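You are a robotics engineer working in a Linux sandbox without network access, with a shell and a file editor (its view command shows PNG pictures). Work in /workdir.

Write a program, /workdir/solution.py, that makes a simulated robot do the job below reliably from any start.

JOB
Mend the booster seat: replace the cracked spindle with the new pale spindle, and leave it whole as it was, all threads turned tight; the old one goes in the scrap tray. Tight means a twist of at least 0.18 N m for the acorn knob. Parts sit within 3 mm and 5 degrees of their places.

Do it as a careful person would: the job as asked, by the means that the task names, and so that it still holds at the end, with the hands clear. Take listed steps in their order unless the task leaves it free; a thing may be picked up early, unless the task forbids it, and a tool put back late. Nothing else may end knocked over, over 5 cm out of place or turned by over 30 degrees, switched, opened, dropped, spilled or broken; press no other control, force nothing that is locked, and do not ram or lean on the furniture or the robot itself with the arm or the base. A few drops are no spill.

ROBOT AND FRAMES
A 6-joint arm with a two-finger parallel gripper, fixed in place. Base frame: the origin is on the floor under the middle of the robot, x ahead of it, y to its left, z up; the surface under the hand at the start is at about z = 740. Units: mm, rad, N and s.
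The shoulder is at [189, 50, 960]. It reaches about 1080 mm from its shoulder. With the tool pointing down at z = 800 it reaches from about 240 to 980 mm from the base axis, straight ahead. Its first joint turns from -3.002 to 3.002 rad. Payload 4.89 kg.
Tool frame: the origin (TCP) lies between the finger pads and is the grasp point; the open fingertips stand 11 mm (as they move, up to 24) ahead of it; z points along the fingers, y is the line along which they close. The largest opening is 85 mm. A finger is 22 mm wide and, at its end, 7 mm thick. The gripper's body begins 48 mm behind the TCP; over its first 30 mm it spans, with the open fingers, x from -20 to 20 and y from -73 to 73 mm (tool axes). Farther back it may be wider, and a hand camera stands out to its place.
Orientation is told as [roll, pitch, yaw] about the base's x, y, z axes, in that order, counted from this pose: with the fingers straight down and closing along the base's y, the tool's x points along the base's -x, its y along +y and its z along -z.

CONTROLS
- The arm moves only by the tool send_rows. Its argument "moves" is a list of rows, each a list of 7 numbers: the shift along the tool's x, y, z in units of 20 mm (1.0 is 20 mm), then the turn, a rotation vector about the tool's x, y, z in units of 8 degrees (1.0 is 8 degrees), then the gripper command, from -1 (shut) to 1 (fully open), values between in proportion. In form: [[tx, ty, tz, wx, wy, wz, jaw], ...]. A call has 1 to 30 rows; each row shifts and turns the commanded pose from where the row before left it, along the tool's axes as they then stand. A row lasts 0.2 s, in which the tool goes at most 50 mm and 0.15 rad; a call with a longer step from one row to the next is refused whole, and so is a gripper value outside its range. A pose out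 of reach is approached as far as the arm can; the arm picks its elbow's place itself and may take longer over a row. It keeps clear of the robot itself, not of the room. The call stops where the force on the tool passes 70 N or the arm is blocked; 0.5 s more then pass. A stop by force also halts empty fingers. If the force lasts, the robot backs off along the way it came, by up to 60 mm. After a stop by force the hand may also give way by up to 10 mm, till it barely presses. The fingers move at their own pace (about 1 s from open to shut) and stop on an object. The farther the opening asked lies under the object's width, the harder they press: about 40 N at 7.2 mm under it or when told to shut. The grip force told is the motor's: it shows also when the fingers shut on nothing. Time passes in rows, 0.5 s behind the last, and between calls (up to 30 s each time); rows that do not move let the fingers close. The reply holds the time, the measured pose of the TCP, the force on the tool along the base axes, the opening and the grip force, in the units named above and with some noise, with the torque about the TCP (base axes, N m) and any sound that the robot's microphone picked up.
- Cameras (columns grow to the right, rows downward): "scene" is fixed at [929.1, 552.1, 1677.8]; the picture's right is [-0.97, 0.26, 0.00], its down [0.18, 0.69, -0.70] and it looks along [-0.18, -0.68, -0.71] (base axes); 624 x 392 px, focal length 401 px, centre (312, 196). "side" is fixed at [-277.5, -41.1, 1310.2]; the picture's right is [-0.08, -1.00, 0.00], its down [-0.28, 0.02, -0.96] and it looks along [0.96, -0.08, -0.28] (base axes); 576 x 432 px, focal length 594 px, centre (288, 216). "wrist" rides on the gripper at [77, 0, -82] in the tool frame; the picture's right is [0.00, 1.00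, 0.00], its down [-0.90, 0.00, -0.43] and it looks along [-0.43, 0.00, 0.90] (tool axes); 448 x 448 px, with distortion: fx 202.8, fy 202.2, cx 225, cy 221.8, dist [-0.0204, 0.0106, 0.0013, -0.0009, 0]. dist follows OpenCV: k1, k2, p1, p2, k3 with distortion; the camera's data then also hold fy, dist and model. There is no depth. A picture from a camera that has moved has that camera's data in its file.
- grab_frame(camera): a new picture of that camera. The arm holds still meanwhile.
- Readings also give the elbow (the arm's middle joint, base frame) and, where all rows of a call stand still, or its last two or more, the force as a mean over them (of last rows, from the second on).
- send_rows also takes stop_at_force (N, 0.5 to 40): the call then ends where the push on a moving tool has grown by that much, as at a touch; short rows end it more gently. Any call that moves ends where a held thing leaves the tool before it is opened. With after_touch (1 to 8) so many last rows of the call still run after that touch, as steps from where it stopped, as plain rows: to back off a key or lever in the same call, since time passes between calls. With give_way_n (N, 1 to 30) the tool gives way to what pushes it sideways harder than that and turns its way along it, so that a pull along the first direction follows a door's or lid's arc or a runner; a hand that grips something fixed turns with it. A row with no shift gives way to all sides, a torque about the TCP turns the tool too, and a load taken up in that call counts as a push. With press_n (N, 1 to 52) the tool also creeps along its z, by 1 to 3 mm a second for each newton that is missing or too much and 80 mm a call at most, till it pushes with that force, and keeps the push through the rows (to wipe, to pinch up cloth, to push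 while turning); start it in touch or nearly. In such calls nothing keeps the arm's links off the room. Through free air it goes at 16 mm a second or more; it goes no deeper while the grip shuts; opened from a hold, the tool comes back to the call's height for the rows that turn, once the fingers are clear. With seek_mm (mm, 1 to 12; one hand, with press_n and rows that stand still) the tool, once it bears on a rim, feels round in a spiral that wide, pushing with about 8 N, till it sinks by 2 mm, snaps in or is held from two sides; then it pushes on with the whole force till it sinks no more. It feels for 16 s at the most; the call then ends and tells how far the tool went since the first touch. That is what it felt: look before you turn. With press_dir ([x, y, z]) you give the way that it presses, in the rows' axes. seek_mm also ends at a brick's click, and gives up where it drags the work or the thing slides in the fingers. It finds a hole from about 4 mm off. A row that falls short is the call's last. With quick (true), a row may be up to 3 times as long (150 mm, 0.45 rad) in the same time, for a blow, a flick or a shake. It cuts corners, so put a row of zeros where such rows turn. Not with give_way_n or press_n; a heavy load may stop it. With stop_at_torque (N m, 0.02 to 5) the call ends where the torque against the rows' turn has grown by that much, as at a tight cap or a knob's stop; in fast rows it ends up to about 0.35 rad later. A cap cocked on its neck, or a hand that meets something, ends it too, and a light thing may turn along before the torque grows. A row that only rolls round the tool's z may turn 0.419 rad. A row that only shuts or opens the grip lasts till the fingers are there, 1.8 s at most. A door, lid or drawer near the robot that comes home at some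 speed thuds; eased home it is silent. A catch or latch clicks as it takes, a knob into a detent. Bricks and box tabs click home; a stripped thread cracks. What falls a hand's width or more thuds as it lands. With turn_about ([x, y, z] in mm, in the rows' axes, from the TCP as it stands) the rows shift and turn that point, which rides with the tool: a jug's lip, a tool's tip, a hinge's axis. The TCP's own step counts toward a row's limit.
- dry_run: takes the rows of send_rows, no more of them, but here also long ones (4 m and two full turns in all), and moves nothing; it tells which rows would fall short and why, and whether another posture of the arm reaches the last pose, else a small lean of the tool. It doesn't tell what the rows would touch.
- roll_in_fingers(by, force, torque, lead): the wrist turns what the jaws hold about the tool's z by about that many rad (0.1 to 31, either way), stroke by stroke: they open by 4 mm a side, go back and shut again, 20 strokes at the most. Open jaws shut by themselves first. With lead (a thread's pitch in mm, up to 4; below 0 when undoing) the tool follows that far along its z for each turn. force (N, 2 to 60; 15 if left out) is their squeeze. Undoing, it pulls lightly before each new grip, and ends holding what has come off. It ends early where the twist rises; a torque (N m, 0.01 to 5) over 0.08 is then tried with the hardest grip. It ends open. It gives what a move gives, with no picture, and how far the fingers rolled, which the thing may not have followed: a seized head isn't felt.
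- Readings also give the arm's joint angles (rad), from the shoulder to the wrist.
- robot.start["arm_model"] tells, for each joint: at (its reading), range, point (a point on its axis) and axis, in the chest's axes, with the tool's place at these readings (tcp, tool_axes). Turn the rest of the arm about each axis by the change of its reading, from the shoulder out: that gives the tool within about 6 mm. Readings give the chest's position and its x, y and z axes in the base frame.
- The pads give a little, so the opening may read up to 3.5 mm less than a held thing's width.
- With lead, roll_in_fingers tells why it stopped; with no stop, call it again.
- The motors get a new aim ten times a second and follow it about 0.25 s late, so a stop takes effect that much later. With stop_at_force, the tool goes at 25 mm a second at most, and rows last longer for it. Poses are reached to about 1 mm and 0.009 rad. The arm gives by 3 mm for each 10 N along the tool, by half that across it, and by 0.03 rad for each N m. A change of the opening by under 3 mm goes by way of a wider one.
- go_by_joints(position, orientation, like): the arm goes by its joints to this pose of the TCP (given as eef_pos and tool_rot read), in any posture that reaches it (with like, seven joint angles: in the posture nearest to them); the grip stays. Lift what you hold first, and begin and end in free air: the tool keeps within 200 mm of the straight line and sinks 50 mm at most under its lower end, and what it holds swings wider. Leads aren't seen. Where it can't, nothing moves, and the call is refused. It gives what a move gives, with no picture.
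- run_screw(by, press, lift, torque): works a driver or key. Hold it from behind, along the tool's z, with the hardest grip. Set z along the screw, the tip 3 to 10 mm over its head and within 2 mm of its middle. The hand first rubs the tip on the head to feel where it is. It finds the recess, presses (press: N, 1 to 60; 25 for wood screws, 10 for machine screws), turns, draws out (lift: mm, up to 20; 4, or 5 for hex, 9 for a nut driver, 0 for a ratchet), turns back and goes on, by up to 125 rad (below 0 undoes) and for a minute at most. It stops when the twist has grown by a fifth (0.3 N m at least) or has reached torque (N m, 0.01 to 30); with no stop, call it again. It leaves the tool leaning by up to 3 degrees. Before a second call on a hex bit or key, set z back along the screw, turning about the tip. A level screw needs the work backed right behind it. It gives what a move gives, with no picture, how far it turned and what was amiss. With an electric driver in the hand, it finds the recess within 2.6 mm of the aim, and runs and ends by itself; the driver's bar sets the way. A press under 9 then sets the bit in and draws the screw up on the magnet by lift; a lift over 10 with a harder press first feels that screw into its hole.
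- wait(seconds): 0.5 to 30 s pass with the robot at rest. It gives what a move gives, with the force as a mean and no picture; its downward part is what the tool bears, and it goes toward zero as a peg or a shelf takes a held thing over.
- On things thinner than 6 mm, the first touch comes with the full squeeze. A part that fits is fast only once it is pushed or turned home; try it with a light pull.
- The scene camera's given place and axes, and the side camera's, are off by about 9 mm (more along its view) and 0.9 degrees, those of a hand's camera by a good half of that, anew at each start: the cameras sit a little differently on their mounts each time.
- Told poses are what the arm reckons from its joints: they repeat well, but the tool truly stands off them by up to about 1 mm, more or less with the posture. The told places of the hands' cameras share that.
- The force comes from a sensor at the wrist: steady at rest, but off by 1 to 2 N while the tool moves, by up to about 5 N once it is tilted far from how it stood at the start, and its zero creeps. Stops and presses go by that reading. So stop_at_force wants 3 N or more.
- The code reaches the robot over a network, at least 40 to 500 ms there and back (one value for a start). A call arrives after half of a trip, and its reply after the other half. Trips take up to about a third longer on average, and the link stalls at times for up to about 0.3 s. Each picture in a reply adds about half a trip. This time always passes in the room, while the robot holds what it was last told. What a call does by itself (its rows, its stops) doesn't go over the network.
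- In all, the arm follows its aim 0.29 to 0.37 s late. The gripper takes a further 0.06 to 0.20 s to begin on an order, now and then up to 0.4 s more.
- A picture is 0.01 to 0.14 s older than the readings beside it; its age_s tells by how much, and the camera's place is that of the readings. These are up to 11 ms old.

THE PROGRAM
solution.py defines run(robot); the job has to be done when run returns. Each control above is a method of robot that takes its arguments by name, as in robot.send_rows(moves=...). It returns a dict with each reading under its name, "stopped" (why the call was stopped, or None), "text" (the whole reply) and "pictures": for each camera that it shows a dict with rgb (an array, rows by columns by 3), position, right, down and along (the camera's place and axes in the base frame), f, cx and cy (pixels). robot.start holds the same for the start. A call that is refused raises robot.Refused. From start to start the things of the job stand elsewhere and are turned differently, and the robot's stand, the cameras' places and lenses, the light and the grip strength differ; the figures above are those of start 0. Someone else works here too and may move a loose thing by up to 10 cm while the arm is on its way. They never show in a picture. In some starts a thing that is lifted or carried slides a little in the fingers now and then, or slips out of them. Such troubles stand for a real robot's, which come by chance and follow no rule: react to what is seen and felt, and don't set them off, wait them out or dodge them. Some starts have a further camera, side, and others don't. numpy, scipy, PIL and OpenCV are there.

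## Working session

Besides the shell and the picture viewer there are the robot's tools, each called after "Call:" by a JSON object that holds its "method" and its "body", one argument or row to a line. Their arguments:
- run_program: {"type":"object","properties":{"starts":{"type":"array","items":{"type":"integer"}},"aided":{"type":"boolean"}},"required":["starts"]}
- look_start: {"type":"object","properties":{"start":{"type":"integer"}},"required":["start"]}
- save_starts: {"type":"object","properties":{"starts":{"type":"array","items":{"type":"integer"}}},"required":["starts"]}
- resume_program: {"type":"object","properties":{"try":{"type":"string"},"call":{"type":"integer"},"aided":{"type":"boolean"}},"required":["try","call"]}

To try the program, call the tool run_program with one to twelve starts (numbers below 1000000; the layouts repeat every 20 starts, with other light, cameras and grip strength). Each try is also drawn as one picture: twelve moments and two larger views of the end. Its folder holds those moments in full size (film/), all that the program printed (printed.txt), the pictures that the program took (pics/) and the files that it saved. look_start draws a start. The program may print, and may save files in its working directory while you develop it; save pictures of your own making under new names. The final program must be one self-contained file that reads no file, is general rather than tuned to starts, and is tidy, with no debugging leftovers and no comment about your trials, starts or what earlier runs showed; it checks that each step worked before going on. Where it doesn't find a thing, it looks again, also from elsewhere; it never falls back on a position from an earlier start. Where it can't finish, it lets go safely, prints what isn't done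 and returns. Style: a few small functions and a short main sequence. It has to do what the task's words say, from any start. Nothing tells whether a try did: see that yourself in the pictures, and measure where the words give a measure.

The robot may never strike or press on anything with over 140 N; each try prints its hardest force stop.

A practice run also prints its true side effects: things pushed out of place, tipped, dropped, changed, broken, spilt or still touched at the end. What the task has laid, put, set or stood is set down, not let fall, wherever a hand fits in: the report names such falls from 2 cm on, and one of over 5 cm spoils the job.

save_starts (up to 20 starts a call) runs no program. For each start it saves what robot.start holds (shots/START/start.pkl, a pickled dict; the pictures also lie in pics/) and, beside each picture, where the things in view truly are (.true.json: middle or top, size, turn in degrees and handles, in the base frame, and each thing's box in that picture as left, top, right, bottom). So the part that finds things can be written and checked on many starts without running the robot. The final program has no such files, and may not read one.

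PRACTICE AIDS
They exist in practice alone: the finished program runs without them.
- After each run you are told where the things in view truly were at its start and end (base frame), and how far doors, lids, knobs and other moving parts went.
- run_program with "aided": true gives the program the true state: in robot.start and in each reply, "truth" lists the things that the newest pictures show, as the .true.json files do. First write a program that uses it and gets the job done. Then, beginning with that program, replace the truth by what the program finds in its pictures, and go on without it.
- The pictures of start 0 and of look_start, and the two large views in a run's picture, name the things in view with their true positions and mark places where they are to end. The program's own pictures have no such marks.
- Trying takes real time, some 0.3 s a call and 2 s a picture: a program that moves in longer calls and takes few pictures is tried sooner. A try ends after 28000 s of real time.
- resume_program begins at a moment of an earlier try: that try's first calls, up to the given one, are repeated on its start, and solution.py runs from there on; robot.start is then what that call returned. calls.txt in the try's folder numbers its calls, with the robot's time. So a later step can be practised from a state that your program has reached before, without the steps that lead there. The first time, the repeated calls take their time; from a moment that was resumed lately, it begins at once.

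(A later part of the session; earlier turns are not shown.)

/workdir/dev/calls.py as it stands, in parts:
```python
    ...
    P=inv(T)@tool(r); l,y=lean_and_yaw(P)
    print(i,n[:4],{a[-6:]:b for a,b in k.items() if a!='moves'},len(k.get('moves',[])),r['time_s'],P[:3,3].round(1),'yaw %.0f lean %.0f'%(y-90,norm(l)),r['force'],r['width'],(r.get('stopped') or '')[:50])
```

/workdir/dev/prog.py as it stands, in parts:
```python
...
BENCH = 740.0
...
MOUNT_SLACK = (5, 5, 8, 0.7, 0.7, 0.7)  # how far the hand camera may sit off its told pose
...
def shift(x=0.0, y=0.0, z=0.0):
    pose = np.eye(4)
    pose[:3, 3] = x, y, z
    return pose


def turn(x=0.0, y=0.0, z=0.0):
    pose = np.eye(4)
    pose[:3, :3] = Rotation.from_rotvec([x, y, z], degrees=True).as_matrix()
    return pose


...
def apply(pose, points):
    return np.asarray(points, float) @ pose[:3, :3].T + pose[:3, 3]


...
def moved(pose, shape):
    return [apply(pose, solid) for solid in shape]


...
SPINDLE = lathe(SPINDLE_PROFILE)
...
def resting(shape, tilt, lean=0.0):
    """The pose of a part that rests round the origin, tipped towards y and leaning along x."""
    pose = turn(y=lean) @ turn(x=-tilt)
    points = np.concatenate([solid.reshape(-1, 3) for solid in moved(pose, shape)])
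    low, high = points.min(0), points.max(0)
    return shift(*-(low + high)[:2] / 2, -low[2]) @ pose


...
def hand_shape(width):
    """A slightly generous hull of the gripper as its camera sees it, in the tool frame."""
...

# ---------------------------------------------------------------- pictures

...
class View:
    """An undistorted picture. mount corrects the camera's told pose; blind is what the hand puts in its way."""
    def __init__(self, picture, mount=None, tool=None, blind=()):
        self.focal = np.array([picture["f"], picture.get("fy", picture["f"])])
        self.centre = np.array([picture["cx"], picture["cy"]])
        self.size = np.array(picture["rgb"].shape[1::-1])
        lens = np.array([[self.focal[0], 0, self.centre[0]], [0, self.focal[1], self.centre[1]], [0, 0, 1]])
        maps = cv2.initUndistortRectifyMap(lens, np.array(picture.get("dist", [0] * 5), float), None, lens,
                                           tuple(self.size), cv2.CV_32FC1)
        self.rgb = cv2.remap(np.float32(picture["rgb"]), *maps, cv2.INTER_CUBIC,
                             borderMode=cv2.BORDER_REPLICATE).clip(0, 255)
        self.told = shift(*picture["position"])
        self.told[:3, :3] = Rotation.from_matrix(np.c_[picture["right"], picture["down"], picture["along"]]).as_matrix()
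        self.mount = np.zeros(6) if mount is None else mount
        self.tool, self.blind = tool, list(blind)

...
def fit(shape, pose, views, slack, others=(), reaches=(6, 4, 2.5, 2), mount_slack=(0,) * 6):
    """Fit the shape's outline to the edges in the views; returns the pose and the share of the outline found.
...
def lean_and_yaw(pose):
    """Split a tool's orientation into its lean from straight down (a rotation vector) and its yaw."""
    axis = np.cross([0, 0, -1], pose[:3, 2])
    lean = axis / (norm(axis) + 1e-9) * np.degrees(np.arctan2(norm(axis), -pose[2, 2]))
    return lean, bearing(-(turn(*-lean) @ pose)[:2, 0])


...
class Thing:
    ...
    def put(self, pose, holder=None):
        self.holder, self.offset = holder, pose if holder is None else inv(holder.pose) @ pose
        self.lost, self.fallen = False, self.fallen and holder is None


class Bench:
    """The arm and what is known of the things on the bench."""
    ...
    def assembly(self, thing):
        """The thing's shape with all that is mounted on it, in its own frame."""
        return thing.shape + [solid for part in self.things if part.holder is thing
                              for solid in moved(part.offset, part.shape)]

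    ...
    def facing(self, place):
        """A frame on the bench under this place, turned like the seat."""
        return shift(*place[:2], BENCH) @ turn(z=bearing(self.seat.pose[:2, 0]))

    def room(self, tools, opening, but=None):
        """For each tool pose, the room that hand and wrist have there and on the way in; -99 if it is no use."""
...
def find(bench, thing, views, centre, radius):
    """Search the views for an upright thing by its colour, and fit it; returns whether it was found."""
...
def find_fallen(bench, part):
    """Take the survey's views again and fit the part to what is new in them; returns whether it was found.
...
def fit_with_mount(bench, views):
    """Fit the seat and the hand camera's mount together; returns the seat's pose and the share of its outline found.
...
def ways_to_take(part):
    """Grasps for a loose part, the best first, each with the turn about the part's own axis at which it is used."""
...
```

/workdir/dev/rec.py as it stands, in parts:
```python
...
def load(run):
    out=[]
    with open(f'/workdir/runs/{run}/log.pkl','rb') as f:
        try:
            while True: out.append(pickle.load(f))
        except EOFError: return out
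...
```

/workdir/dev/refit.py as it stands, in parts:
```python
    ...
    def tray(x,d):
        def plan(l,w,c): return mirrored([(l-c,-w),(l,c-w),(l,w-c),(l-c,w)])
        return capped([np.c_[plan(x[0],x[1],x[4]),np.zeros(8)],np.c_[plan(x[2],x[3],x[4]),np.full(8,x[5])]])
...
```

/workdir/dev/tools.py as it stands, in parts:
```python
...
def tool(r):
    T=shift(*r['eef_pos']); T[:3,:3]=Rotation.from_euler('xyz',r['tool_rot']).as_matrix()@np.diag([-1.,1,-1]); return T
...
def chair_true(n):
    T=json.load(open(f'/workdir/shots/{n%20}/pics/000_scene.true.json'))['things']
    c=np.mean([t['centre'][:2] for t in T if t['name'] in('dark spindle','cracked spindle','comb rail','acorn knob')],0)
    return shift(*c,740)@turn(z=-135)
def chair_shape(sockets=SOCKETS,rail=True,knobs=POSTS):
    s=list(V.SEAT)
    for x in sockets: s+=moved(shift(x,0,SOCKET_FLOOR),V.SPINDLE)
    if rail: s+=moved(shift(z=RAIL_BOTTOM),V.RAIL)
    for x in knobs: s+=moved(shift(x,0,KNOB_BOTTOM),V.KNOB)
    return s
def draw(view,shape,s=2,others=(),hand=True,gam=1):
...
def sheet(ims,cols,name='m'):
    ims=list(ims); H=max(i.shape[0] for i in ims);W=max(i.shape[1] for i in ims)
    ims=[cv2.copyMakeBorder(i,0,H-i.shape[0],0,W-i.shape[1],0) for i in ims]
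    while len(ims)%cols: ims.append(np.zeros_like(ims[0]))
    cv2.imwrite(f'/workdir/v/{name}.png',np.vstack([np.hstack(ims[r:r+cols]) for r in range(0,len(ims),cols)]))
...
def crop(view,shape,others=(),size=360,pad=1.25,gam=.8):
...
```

View /workdir/v/m.png

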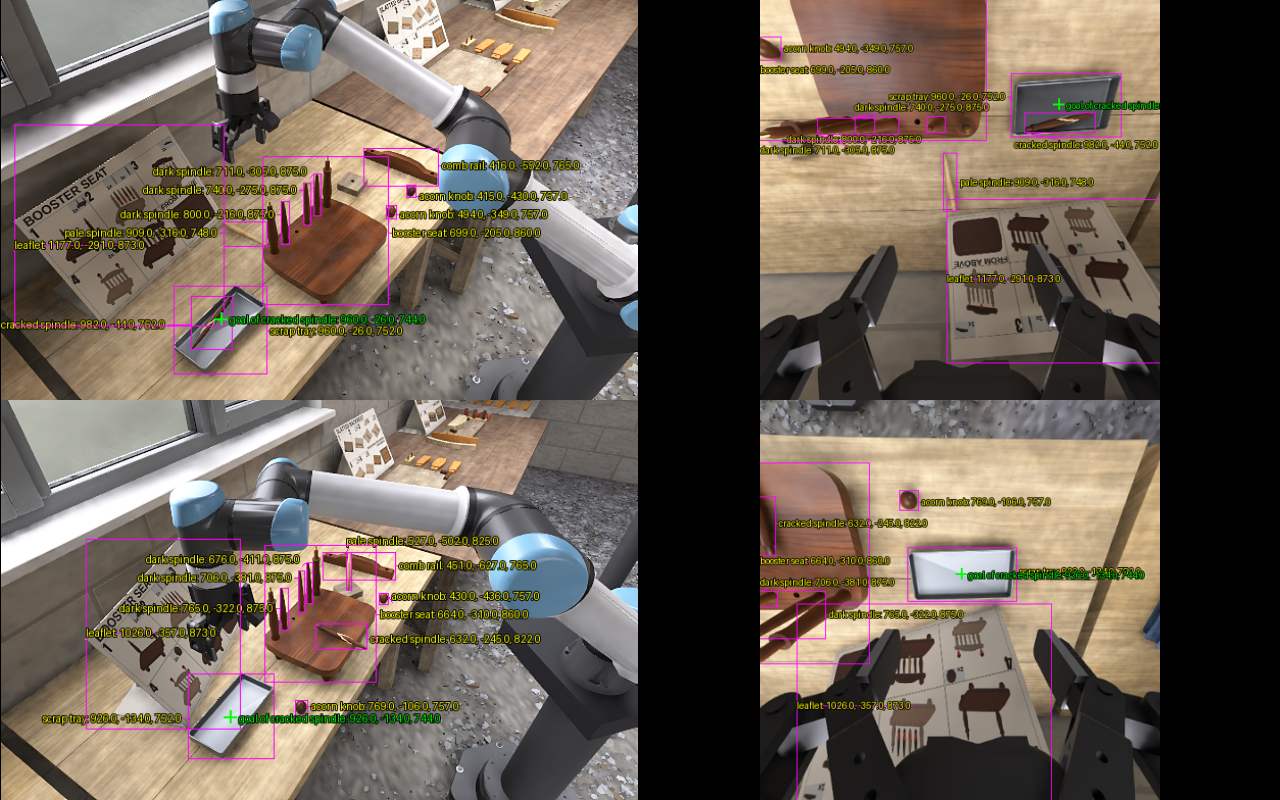

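Call:
{"method": "run_program", "body": {
  "starts": [64,65,71],
  "aided": true
}}

```text
start 64: the program ran to its end; ended at 902 s after 420 calls; force stops 0; side effects: none; picture: runs/033_start64/film.png
truly, at the start (base frame, mm): dark spindle middle [729.0, -145.0, 875.0], turned -135.0 degrees; pale spindle middle [503.0, -442.0, 825.0], turned -137.0 degrees; dark spindle middle [670.0, -204.0, 875.0], turned -135.0 degrees; dark spindle middle [640.0, -234.0, 875.0], turned -135.0 degrees; comb rail middle [684.0, -190.0, 964.0], turned -135.0 degrees; acorn knob middle [759.0, -115.0, 986.0], turned -135.0 degrees; acorn knob middle [610.0, -264.0, 986.0], turned -135.0 degrees; cracked spindle middle [699.0, -175.0, 875.0], turned -135.0 degrees; scrap top [891.0, 42.0, 744.0], turned -133.0 degrees
truly, at the end (base frame, mm): dark spindle middle [730.0, -146.0, 875.0], turned -135.0 degrees; pale spindle middle [700.0, -176.0, 875.0], turned -120.0 degrees; dark spindle middle [671.0, -206.0, 875.0], turned -135.0 degrees; dark spindle middle [641.0, -235.0, 875.0], turned -135.0 degrees; comb rail middle [685.0, -191.0, 964.0], turned -135.0 degrees; acorn knob middle [760.0, -116.0, 986.0], turned 62.0 degrees; acorn knob middle [611.0, -265.0, 986.0], turned -88.0 degrees; cracked spindle middle [895.0, 41.0, 752.0], turned -42.0 degrees; scrap top [890.0, 43.0, 744.0], turned -133.0 degrees; booster seat middle [629.0, -135.0, 860.0], turned -135.0 degrees
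insert_new_spindle: the new spindle has slipped out of the fingers
 # 204  1: the held thing left the tool; the commande []
The seat is mended and the cracked spindle lies in the tray.
calls 420 real 1248

start 65: the program ran to its end; ended at 802 s after 369 calls; force stops 0; side effects: none; picture: runs/033_start65/film.png
truly, at the start (base frame, mm): dark spindle middle [800.0, -216.0, 875.0], turned -135.0 degrees; pale spindle middle [583.0, -485.0, 825.0], turned -127.0 degrees; dark spindle middle [740.0, -275.0, 875.0], turned -135.0 degrees; dark spindle middle [711.0, -305.0, 875.0], turned -135.0 degrees; comb rail middle [755.0, -260.0, 964.0], turned -135.0 degrees; acorn knob middle [829.0, -186.0, 986.0], turned -135.0 degrees; acorn knob middle [681.0, -334.0, 986.0], turned -135.0 degrees; cracked spindle middle [770.0, -245.0, 875.0], turned -135.0 degrees; scrap top [962.0, -28.0, 744.0], turned -133.0 degrees
truly, at the end (base frame, mm): dark spindle middle [800.0, -216.0, 875.0], turned -135.0 degrees; pale spindle middle [770.0, -246.0, 875.0], turned -127.0 degrees; dark spindle middle [740.0, -275.0, 875.0], turned -135.0 degrees; dark spindle middle [711.0, -305.0, 875.0], turned -135.0 degrees; comb rail middle [755.0, -261.0, 964.0], turned -135.0 degrees; acorn knob middle [830.0, -187.0, 986.0], turned 78.0 degrees; acorn knob middle [681.0, -335.0, 986.0], turned 155.0 degrees; cracked spindle middle [982.0, -53.0, 752.0], turned 154.0 degrees; scrap top [962.0, -28.0, 744.0], turned -133.0 degrees; booster seat middle [699.0, -205.0, 860.0], turned -135.0 degrees
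The seat is mended and the cracked spindle lies in the tray.
calls 369 real 1167

start 71: the program ran to its end; ended at 801 s after 369 calls; force stops 0; side effects: none; picture: runs/033_start71/film.png
truly, at the start (base frame, mm): dark spindle middle [764.0, -322.0, 875.0], turned -135.0 degrees; pale spindle middle [527.0, -502.0, 825.0], turned -163.0 degrees; dark spindle middle [705.0, -381.0, 875.0], turned -135.0 degrees; dark spindle middle [675.0, -411.0, 875.0], turned -135.0 degrees; comb rail middle [720.0, -366.0, 964.0], turned -135.0 degrees; acorn knob middle [794.0, -292.0, 986.0], turned -135.0 degrees; acorn knob middle [646.0, -440.0, 986.0], turned -135.0 degrees; cracked spindle middle [735.0, -351.0, 875.0], turned -135.0 degrees; scrap top [926.0, -134.0, 744.0], turned -133.0 degrees
truly, at the end (base frame, mm): dark spindle middle [765.0, -322.0, 875.0], turned -135.0 degrees; pale spindle middle [735.0, -351.0, 875.0], turned -143.0 degrees; dark spindle middle [705.0, -381.0, 875.0], turned -135.0 degrees; dark spindle middle [676.0, -411.0, 875.0], turned -135.0 degrees; comb rail middle [720.0, -366.0, 964.0], turned -135.0 degrees; acorn knob middle [795.0, -292.0, 986.0], turned 153.0 degrees; acorn knob middle [646.0, -440.0, 986.0], turned 150.0 degrees; cracked spindle middle [928.0, -133.0, 752.0], turned -39.0 degrees; scrap top [925.0, -133.0, 744.0], turned -132.0 degrees; booster seat middle [664.0, -310.0, 860.0], turned -135.0 degrees
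The seat is mended and the cracked spindle lies in the tray.
calls 369 real 1151
```

```bash
cd /workdir/dev; cat > pic.py <<'E'
"""Rebuild a Bench from the pictures of a try that has no log."""
from tools import *
import prog,rec,os
r0=rec.load('033_start65')[0][2]; p0=r0['pictures']['wrist']
def cam(p):
    T=shift(*p['position']); T[:3,:3]=Rotation.from_matrix(np.c_[p['right'],p['down'],p['along']]).as_matrix(); return T
def pics(run):
    out=[]
    for f in sorted(glob.glob(f'/workdir/runs/{run}/pics/*_wrist.png')):
        p=json.load(open(f[:-3]+'json')); p['rgb']=cv2.imread(f)[:,:,::-1].copy(); out.append((int(os.path.basename(f)[:3]),p))
    return out
class R:
    Refused=KeyError; start=r0
def rebuild(run):
    P=pics(run); C=inv(shift(*P[0][1]['position'])); n=int(run.split('start')[1])
    st=pickle.load(open(f'/workdir/shots/{n%20}/start.pkl','rb')); X=inv(cam(P[0][1]))@tool(st)
    if norm(X[:3,3]-(inv(cam(p0))@tool(r0))[:3,3])>6: X=inv(cam(p0))@tool(r0)
    b=Bench(R())
    def view(p,w=85): T=cam(p)@X; return View(p,b.mount,T,moved(T,hand_shape(w)))
    vs=[view(p) for _,p in P[1:9]]
    b.seat.put(chair_true(n)); pose,q=fit(b.assembly(b.seat),b.seat.pose,vs[:1],(20,20,0,0,0,5),(),(14,10,6,3),MOUNT_SLACK); b.seat.put(pose)
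    pose,q=fit_with_mount(b,vs[:5]); b.seat.put(pose)
    b.cracked=b.spindles[1]; b.cracked.name,b.cracked.keeper,b.new.home="cracked spindle",b.tray,b.cracked.home
    b.overviews=vs[:1]+vs[5:8]
    for t in (b.tray,b.new): assert find(b,t,b.overviews,b.seat.pose[:2,3],400)
    b.references=b.overviews[::-1]+vs[1:5]
    return b,P,view
E
cat > t25.py <<'E'
from pic import *
cases={'032_start71':dict(rail=(451,-627,140),knobs=[(430,-436),(769,-106)],part='cracked',true=(632,-245,822)),
       '032_start65':dict(rail=(416,-552,140),knobs=[(415,-430),(494,-349)],part='new',true=(909,-316,748))}
ims=[]
for run,c in cases.items():
    b,P,view=rebuild(run); T=b.seat.pose
    b.rail.put(shift(*c['rail'][:2],BENCH)@turn(z=c['rail'][2]))
    for k,xy in zip(b.knobs,c['knobs']): k.put(shift(*xy,BENCH))
    if c['part']=='new': b.cracked.put(b.tray.pose@shift(0,0,4)@turn(z=90)@resting(SPINDLE,93))
    part=getattr(b,c['part'])
    i=next(i for i in range(12,len(P)) if norm(view(P[i][1]).tool-b.references[0].tool)<3)
    print(run,[n for n,_ in P[i-3:]])
    queue=[view(p) for _,p in P[i:i+10]]; allv=list(queue); b.look=lambda pose=None: queue.pop(0); b.arm.grip=lambda w:None
    part.put(b.facing(apply(T,[-21,-70,0]))); part.lost=part.fallen=True
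    def note(tag,thing,share,pose,views,*more):
        print(' ',tag,'%.2f'%share,*([] if pose is None else [apply(inv(T)@pose,[0,0,75]),'axis',(inv(T)@pose)[:3,2]]),*more)
    prog.note=note; print(' true',apply(inv(T),c['true']))
    find_fallen(b,part)
    ways=ways_to_take(part); tools,ops=zip(*[(part.pose@turn(z=y)@g.pose,g.width+20) for g,y in ways]); print(b.room(tools,ops,part))
    ims+=[crop(v,moved(part.pose,part.shape),size=300,pad=2.2) for v in (allv[3],allv[5],allv[8],allv[9])]
    pickle.dump((b.seat.pose,[(t.name,t.pose) for t in b.things]),open(f'data/{run}.things','wb'))
sheet(ims,4)
E
python3 t25.py
```

```text
032_start71 [189, 195, 206, 209, 211, 213, 215, 217, 220, 222, 224, 226, 229, 233, 240, 246, 252, 259]
 true [ -23.7 -148.1   81.6]
  changed 0.67 [-44.7  23.2  72.5] axis [ 1.  0. -0.]
  fallen 0.74 [-47.3  23.   72.7] axis [ 1.  0. -0.]
[-19.5 -17.6 -99.  -99.  -99.  -99.  -99.  -99.  -21.4 -24.  -24.  -24.7  -9.4]
  find 0.59 0.92 [-409.7  -70.6   74.6] axis [-0.  0.  1.]
  find 0.62 0.87 [179.8 -11.4  84.6] axis [-0.  0.  1.]
032_start65 [238, 242, 253, 257, 259, 261, 263, 265, 267, 269, 272, 274, 276]
 true [-68.7 148.1   7. ]
  changed 0.68 [-70.4 145.9  11.8] axis [-0.1  1.   0. ]
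  fallen 0.67 [-70.3 145.8  11.9] axis [-0.1  1.   0. ]
[-99.  -99.  -99.  -99.  -99.  -99.  -99.  -99.  -99.  -99.  -99.  -99.  -99.  -99.  -99.  -99.  -99.  -29.3 -99.  -35.9 -99. ]
```

View /workdir/v/m.png

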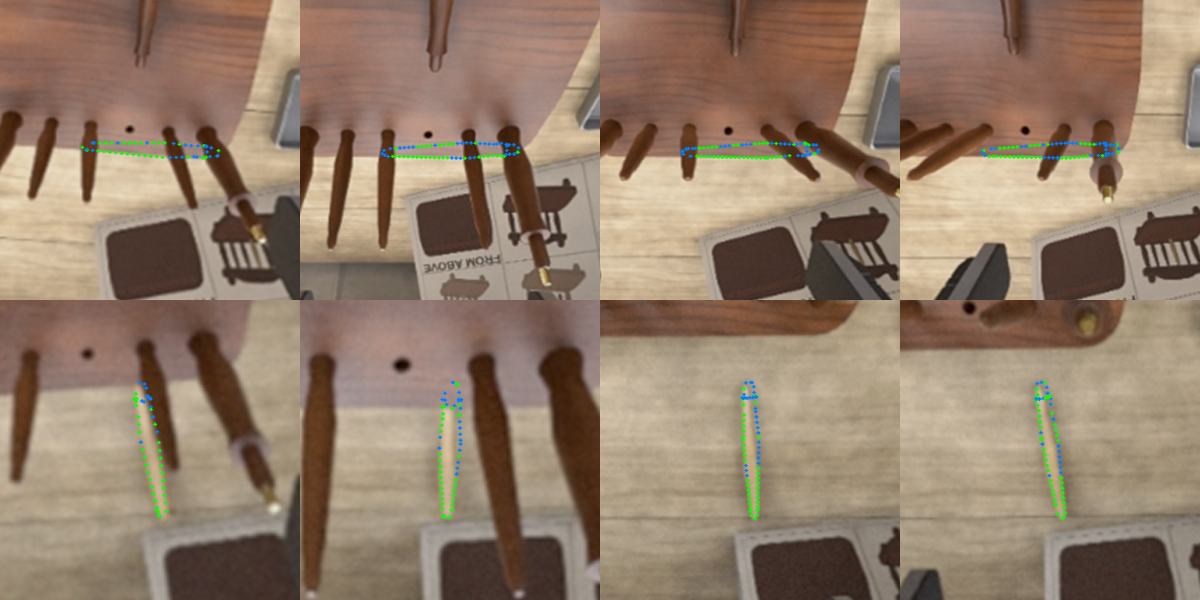

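```bash
cd /workdir/dev; cat > t26.py <<'E'
from pic import *
b,P,view=rebuild('032_start64'); T=b.seat.pose; ims=[]
for n,p in P:
    if n in (346,355,361,363,369,377,380,390):
        v=view(p); Q=inv(T)@v.tool; print(n,Q[:3,3],'yaw %.0f'%(lean_and_yaw(Q)[1]-90))
        im=draw(v,moved(T,chair_shape(knobs=())),1,hand=False); cv2.putText(im,str(n),(4,16),0,.6,(255,255,0),2); ims.append(im)
sheet(ims,4)
E
python3 t26.py; sed -n 300,345p ../runs/032_start64/calls.txt | awk '{printf "%s:%s:%s  ",$1,$2,substr($4,1,4)}'
```

```text
346 [ 247.1 -121.   282.4] yaw -0
355 [ 246.9 -119.    31.5] yaw -0
361 [106.1   0.9 291.2] yaw -0
363 [106.2   1.5 290.9] yaw -199
369 [105.8   1.6 254.2] yaw -149
377 [   0.8 -116.5  380. ] yaw 0
380 [ 256.9 -111.2   58.5] yaw 6
390 [ 255.7 -107.6  285.2] yaw 6
300:616.8:grab  301:618.2:send  302:619.3:send  303:628.0:send  304:628.0:grab  305:629.2:send  306:630.3:send  307:632.1:send  308:632.2:grab  309:633.8:send  310:635.3:send  311:637.6:send  312:639.5:send  313:640.5:send  314:640.6:grab  315:642.8:send  316:642.8:grab  317:644.3:send  318:645.4:send  319:646.4:send  320:647.6:send  321:651.4:send  322:651.5:grab  323:655.2:send  324:657.2:send  325:658.0:send  326:660.3:send  327:661.4:send  328:666.5:send  329:666.5:grab  330:669.3:send  331:681.1:send  332:681.2:grab  333:682.3:send  334:683.4:send  335:684.5:send  336:686.0:send  337:687.3:send  338:688.6:send  339:690.0:send  340:692.1:send  341:693.2:send  342:693.2:grab  343:694.6:send  344:695.7:send  345:704.4:send  
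```

View /workdir/v/m.png

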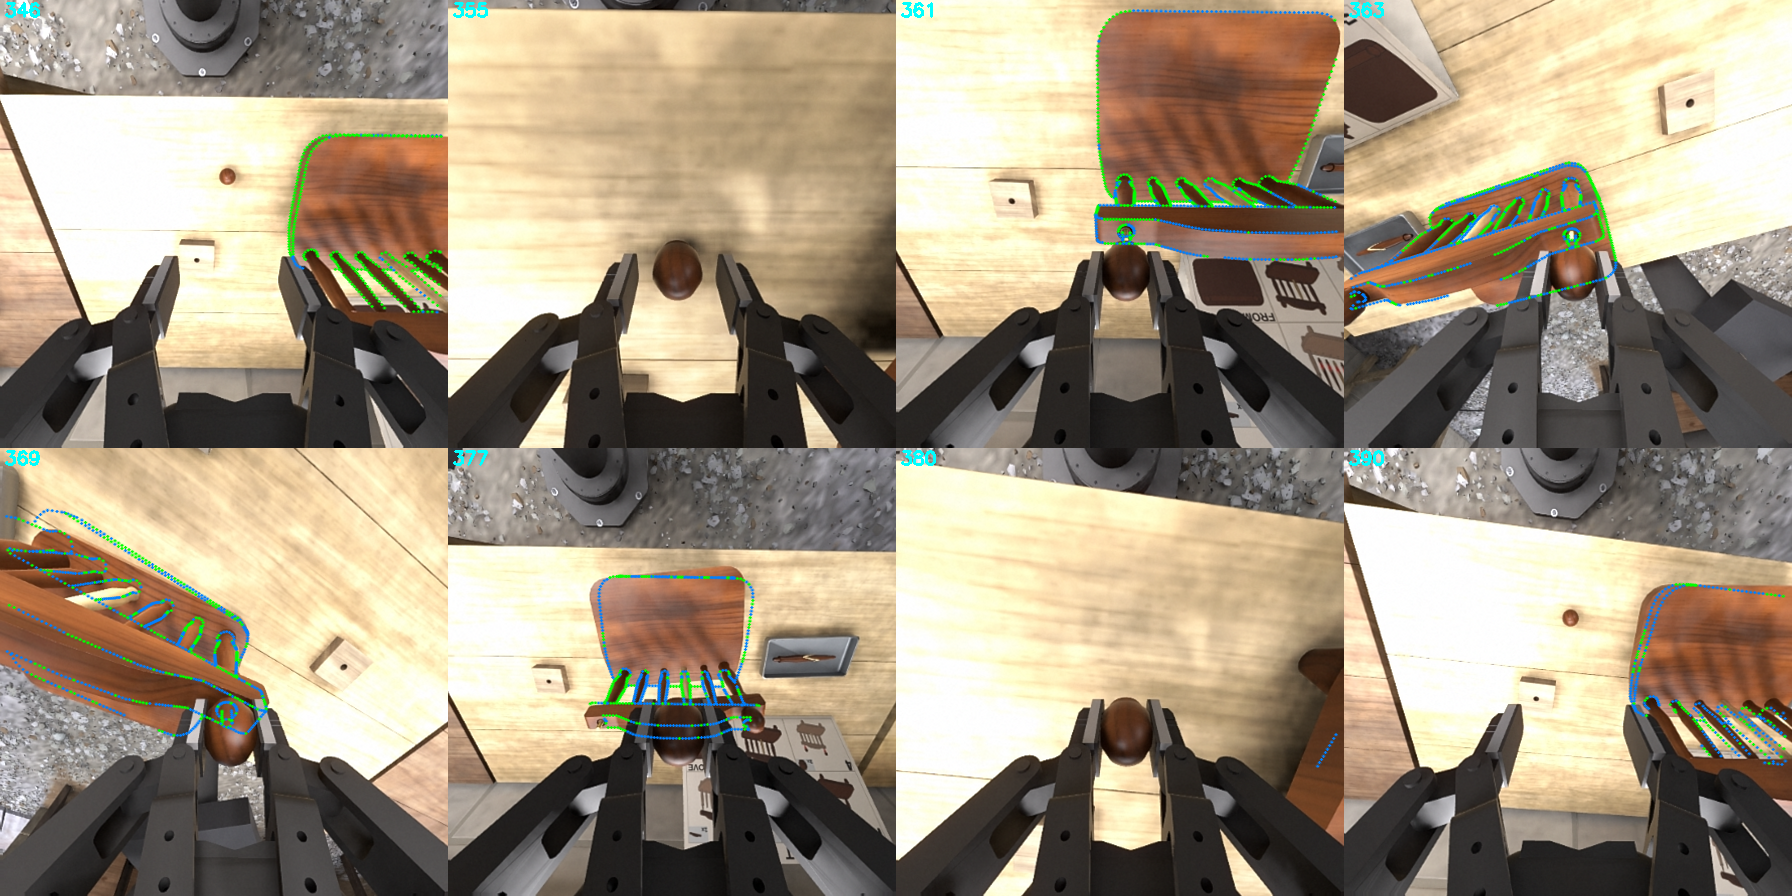

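```bash
cd /workdir/dev; cat h2.py; cat fl.py; cat t18.py; ls data | tr '\n' ' '
```

```text
# h2.py run... : replay and keep, for each search for a fallen part, the bench's state and the views -> data/RUN.fall
import rec,prog,io,contextlib,sys,copy
from tools import *
B=[]; init=prog.Bench.__init__
def keep(s,r): init(s,r); B.append(s)
prog.Bench.__init__=keep
def pack(v,memo):
    w=copy.copy(v); w.rgb=memo.setdefault(id(v.rgb),(v.rgb,np.uint8(v.rgb.round())))[1]; w.mount=v.mount.copy(); w.blind=list(v.blind); return w
for run in sys.argv[1:]:
    out=[]; memo={}; L=rec.load(run); seen=set()
    falls=[i for i,(n,k,r) in enumerate(L) if n=='send_rows' and r['width']<1 and L[i-1][2].get('width',0)>5]
    def hook(r,tag,thing,share,pose,views):
        if tag not in('changed','fallen'): return
        b=B[-1]; key=max([f for f in falls if f<r.n],default=0)
        if tag=='fallen' and out and out[-1]['n']>r.n-12 and len(out[-1]['views'])==len(b.references): out[-1]['views']=[pack(v,memo) for v in views]
        if tag=='changed' and key not in seen:
            seen.add(key)
            truth={}
            for j in range(key,r.n+1):
                for t in (L[j][2].get('truth') or []) if L[j][2].get('pictures') else []: truth[t['name'],tuple(np.round(np.array(t.get('centre',t.get('top')))/15))]=t
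            out.append(dict(n=r.n,run=run,name=thing.name,views=[pack(v,memo) for v in views],refs=[pack(v,memo) for v in b.references],truth=list(truth.values()),
               things=[(t.name,t.offset,'arm' if t.holder is b.arm else t.holder and t.holder.name,t.lost,t.fallen) for t in b.things]))
        if tag=='fallen' and key==falls[-1]: raise rec.End
    with contextlib.redirect_stdout(io.StringIO()) as o: rec.main(None,run,len(L)-1,None,hook,None)
    print(run,len(out),'MISMATCH' in o.getvalue(),flush=True); pickle.dump(out,open(f'data/{run}.fall','wb'))
from tools import *
import prog,copy
class R: start={'eef_pos':[0,0,0],'tool_rot':[0,0,0],'width':85}
def cases(pat='*'): return [c for f in sorted(glob.glob(f'/workdir/dev/data/{pat}.fall')) for c in pickle.load(open(f,'rb'))]
def unpack(vs):
    vs=[copy.copy(v) for v in vs]
    for v in vs: v.rgb=np.float32(v.rgb); v.mount=v.mount.copy()
    return vs
def bench_of(c):
    b=Bench(R())
    for t,(n,off,h,lost,fallen) in zip(b.things,c['things']):
        t.name,t.offset,t.holder,t.lost,t.fallen=n,off,{None:None,'seat':b.seat,'arm':b.arm}[h],lost,fallen
        if n.startswith('cracked'): b.cracked=t; t.keeper=b.tray; b.new.home=t.home
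    b.references=unpack(c['refs'])
    return b,[t for t in b.things if t.name==c['name']][0],unpack(c['views'])
CEN={'knob':('acorn',17.5),'rail':('comb rail',25),'new':('pale spindle',75.5),'cracked':('cracked',75.5)}
def err(c,pose):
    name,h=[v for k,v in CEN.items() if k in c['name']][0]; p=apply(pose,[0,0,h])
    ts=[t for t in c['truth'] if name in t['name']]
    if not ts: return 999,-1,0
    t=min(ts,key=lambda t:norm(t['centre']-p)); return norm(t['centre']-p),t['tilt'],np.degrees(np.arccos(pose[2,2]))
def heat(v,im,s=1):
    base=cv2.cvtColor(np.uint8(v.rgb),cv2.COLOR_RGB2BGR).astype(np.float32)*.55
    base[np.isnan(im)]=base[np.isnan(im)]*.5+[70,0,0]
    base[...,1]+=np.nan_to_num(im)*160
    return cv2.resize(base.clip(0,255).astype(np.uint8),None,fx=s,fy=s)
from fl import *
import warnings; warnings.simplefilter('ignore')
from multiprocessing import Pool
C=cases(sys.argv[1] if len(sys.argv)>1 else '*')
def one(i):
    c=C[i]; b,p,vs=bench_of(c); n=len(b.references); t0=time.time(); it=iter(vs[:n]+(vs[n:] or vs[:2])); N={}
    b.arm.grip=lambda w:0; b.look=lambda pose=None:next(it); b.aloft=lambda p:p
    prog.note=lambda tag,th,share,pose,views,*a:N.__setitem__(tag,(share,pose) if views else a[0])
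    ok=find_fallen(b,p); s='%-7s %d %-5s %2.0fs'%(c['run'][4:],c['n'],c['name'][:5],time.time()-t0)
    s+=''.join('  %s %.2f e%.0f tilt %d/%.0f'%(k,N[k][0],*err(c,N[k][1])) for k in('changed','fallen'))+(' HOME' if p.holder else '' if ok else ' LOST')
    if ok and not p.holder:
        ways=ways_to_take(p); tools,op=zip(*[(p.pose@turn(z=yaw)@g.pose,g.width+20) for g,yaw in ways]); r=np.minimum(b.room(tools,op,p),20); s+='  room %.0f at %d/%d'%(r.max(),r.argmax(),len(r))
    return s,p.pose
if __name__=='__main__':
    cv2.setNumThreads(1)
    with Pool(2) as P: out=P.map(one,range(len(C)),1)
    print('\n'.join(o[0] for o in out)); pickle.dump(out,open('data/t18.pk','wb'))
021_start12.pkl 021_start3.pkl 021_start4.pkl 021_start5.pkl 021_start6.pkl 021_start7.pkl 022_start0.pkl 022_start10.pkl 022_start11.pkl 022_start13.pkl 022_start14.pkl 022_start15.pkl 022_start16.pkl 022_start17.pkl 022_start18.pkl 022_start7.pkl 022_start8.pkl 022_start9.pkl 023_start14.pkl 023_start15.pkl 023_start18.pkl 023_start19.pkl 023_start21.pkl 023_start22.pkl 023_start23.pkl 023_start24.pkl 023_start25.pkl 023_start26.pkl 023_start27.pkl 023_start28.pkl 024_start0.pkl 024_start10.pkl 024_start11.pkl 024_start13.pkl 024_start17.pkl 024_start2.pkl 024_start3.pkl 024_start4.pkl 024_start5.pkl 024_start6.pkl 024_start7.pkl 024_start8.pkl 025_start0.fall 025_start10.fall 025_start11.fall 025_start13.fall 025_start17.fall 025_start2.fall 025_start3.fall 025_start4.fall 025_start5.fall 025_start6.fall 025_start7.fall 025_start8.fall 032_start65.things 032_start71.things falls.pk t18.pk two.pk 
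```

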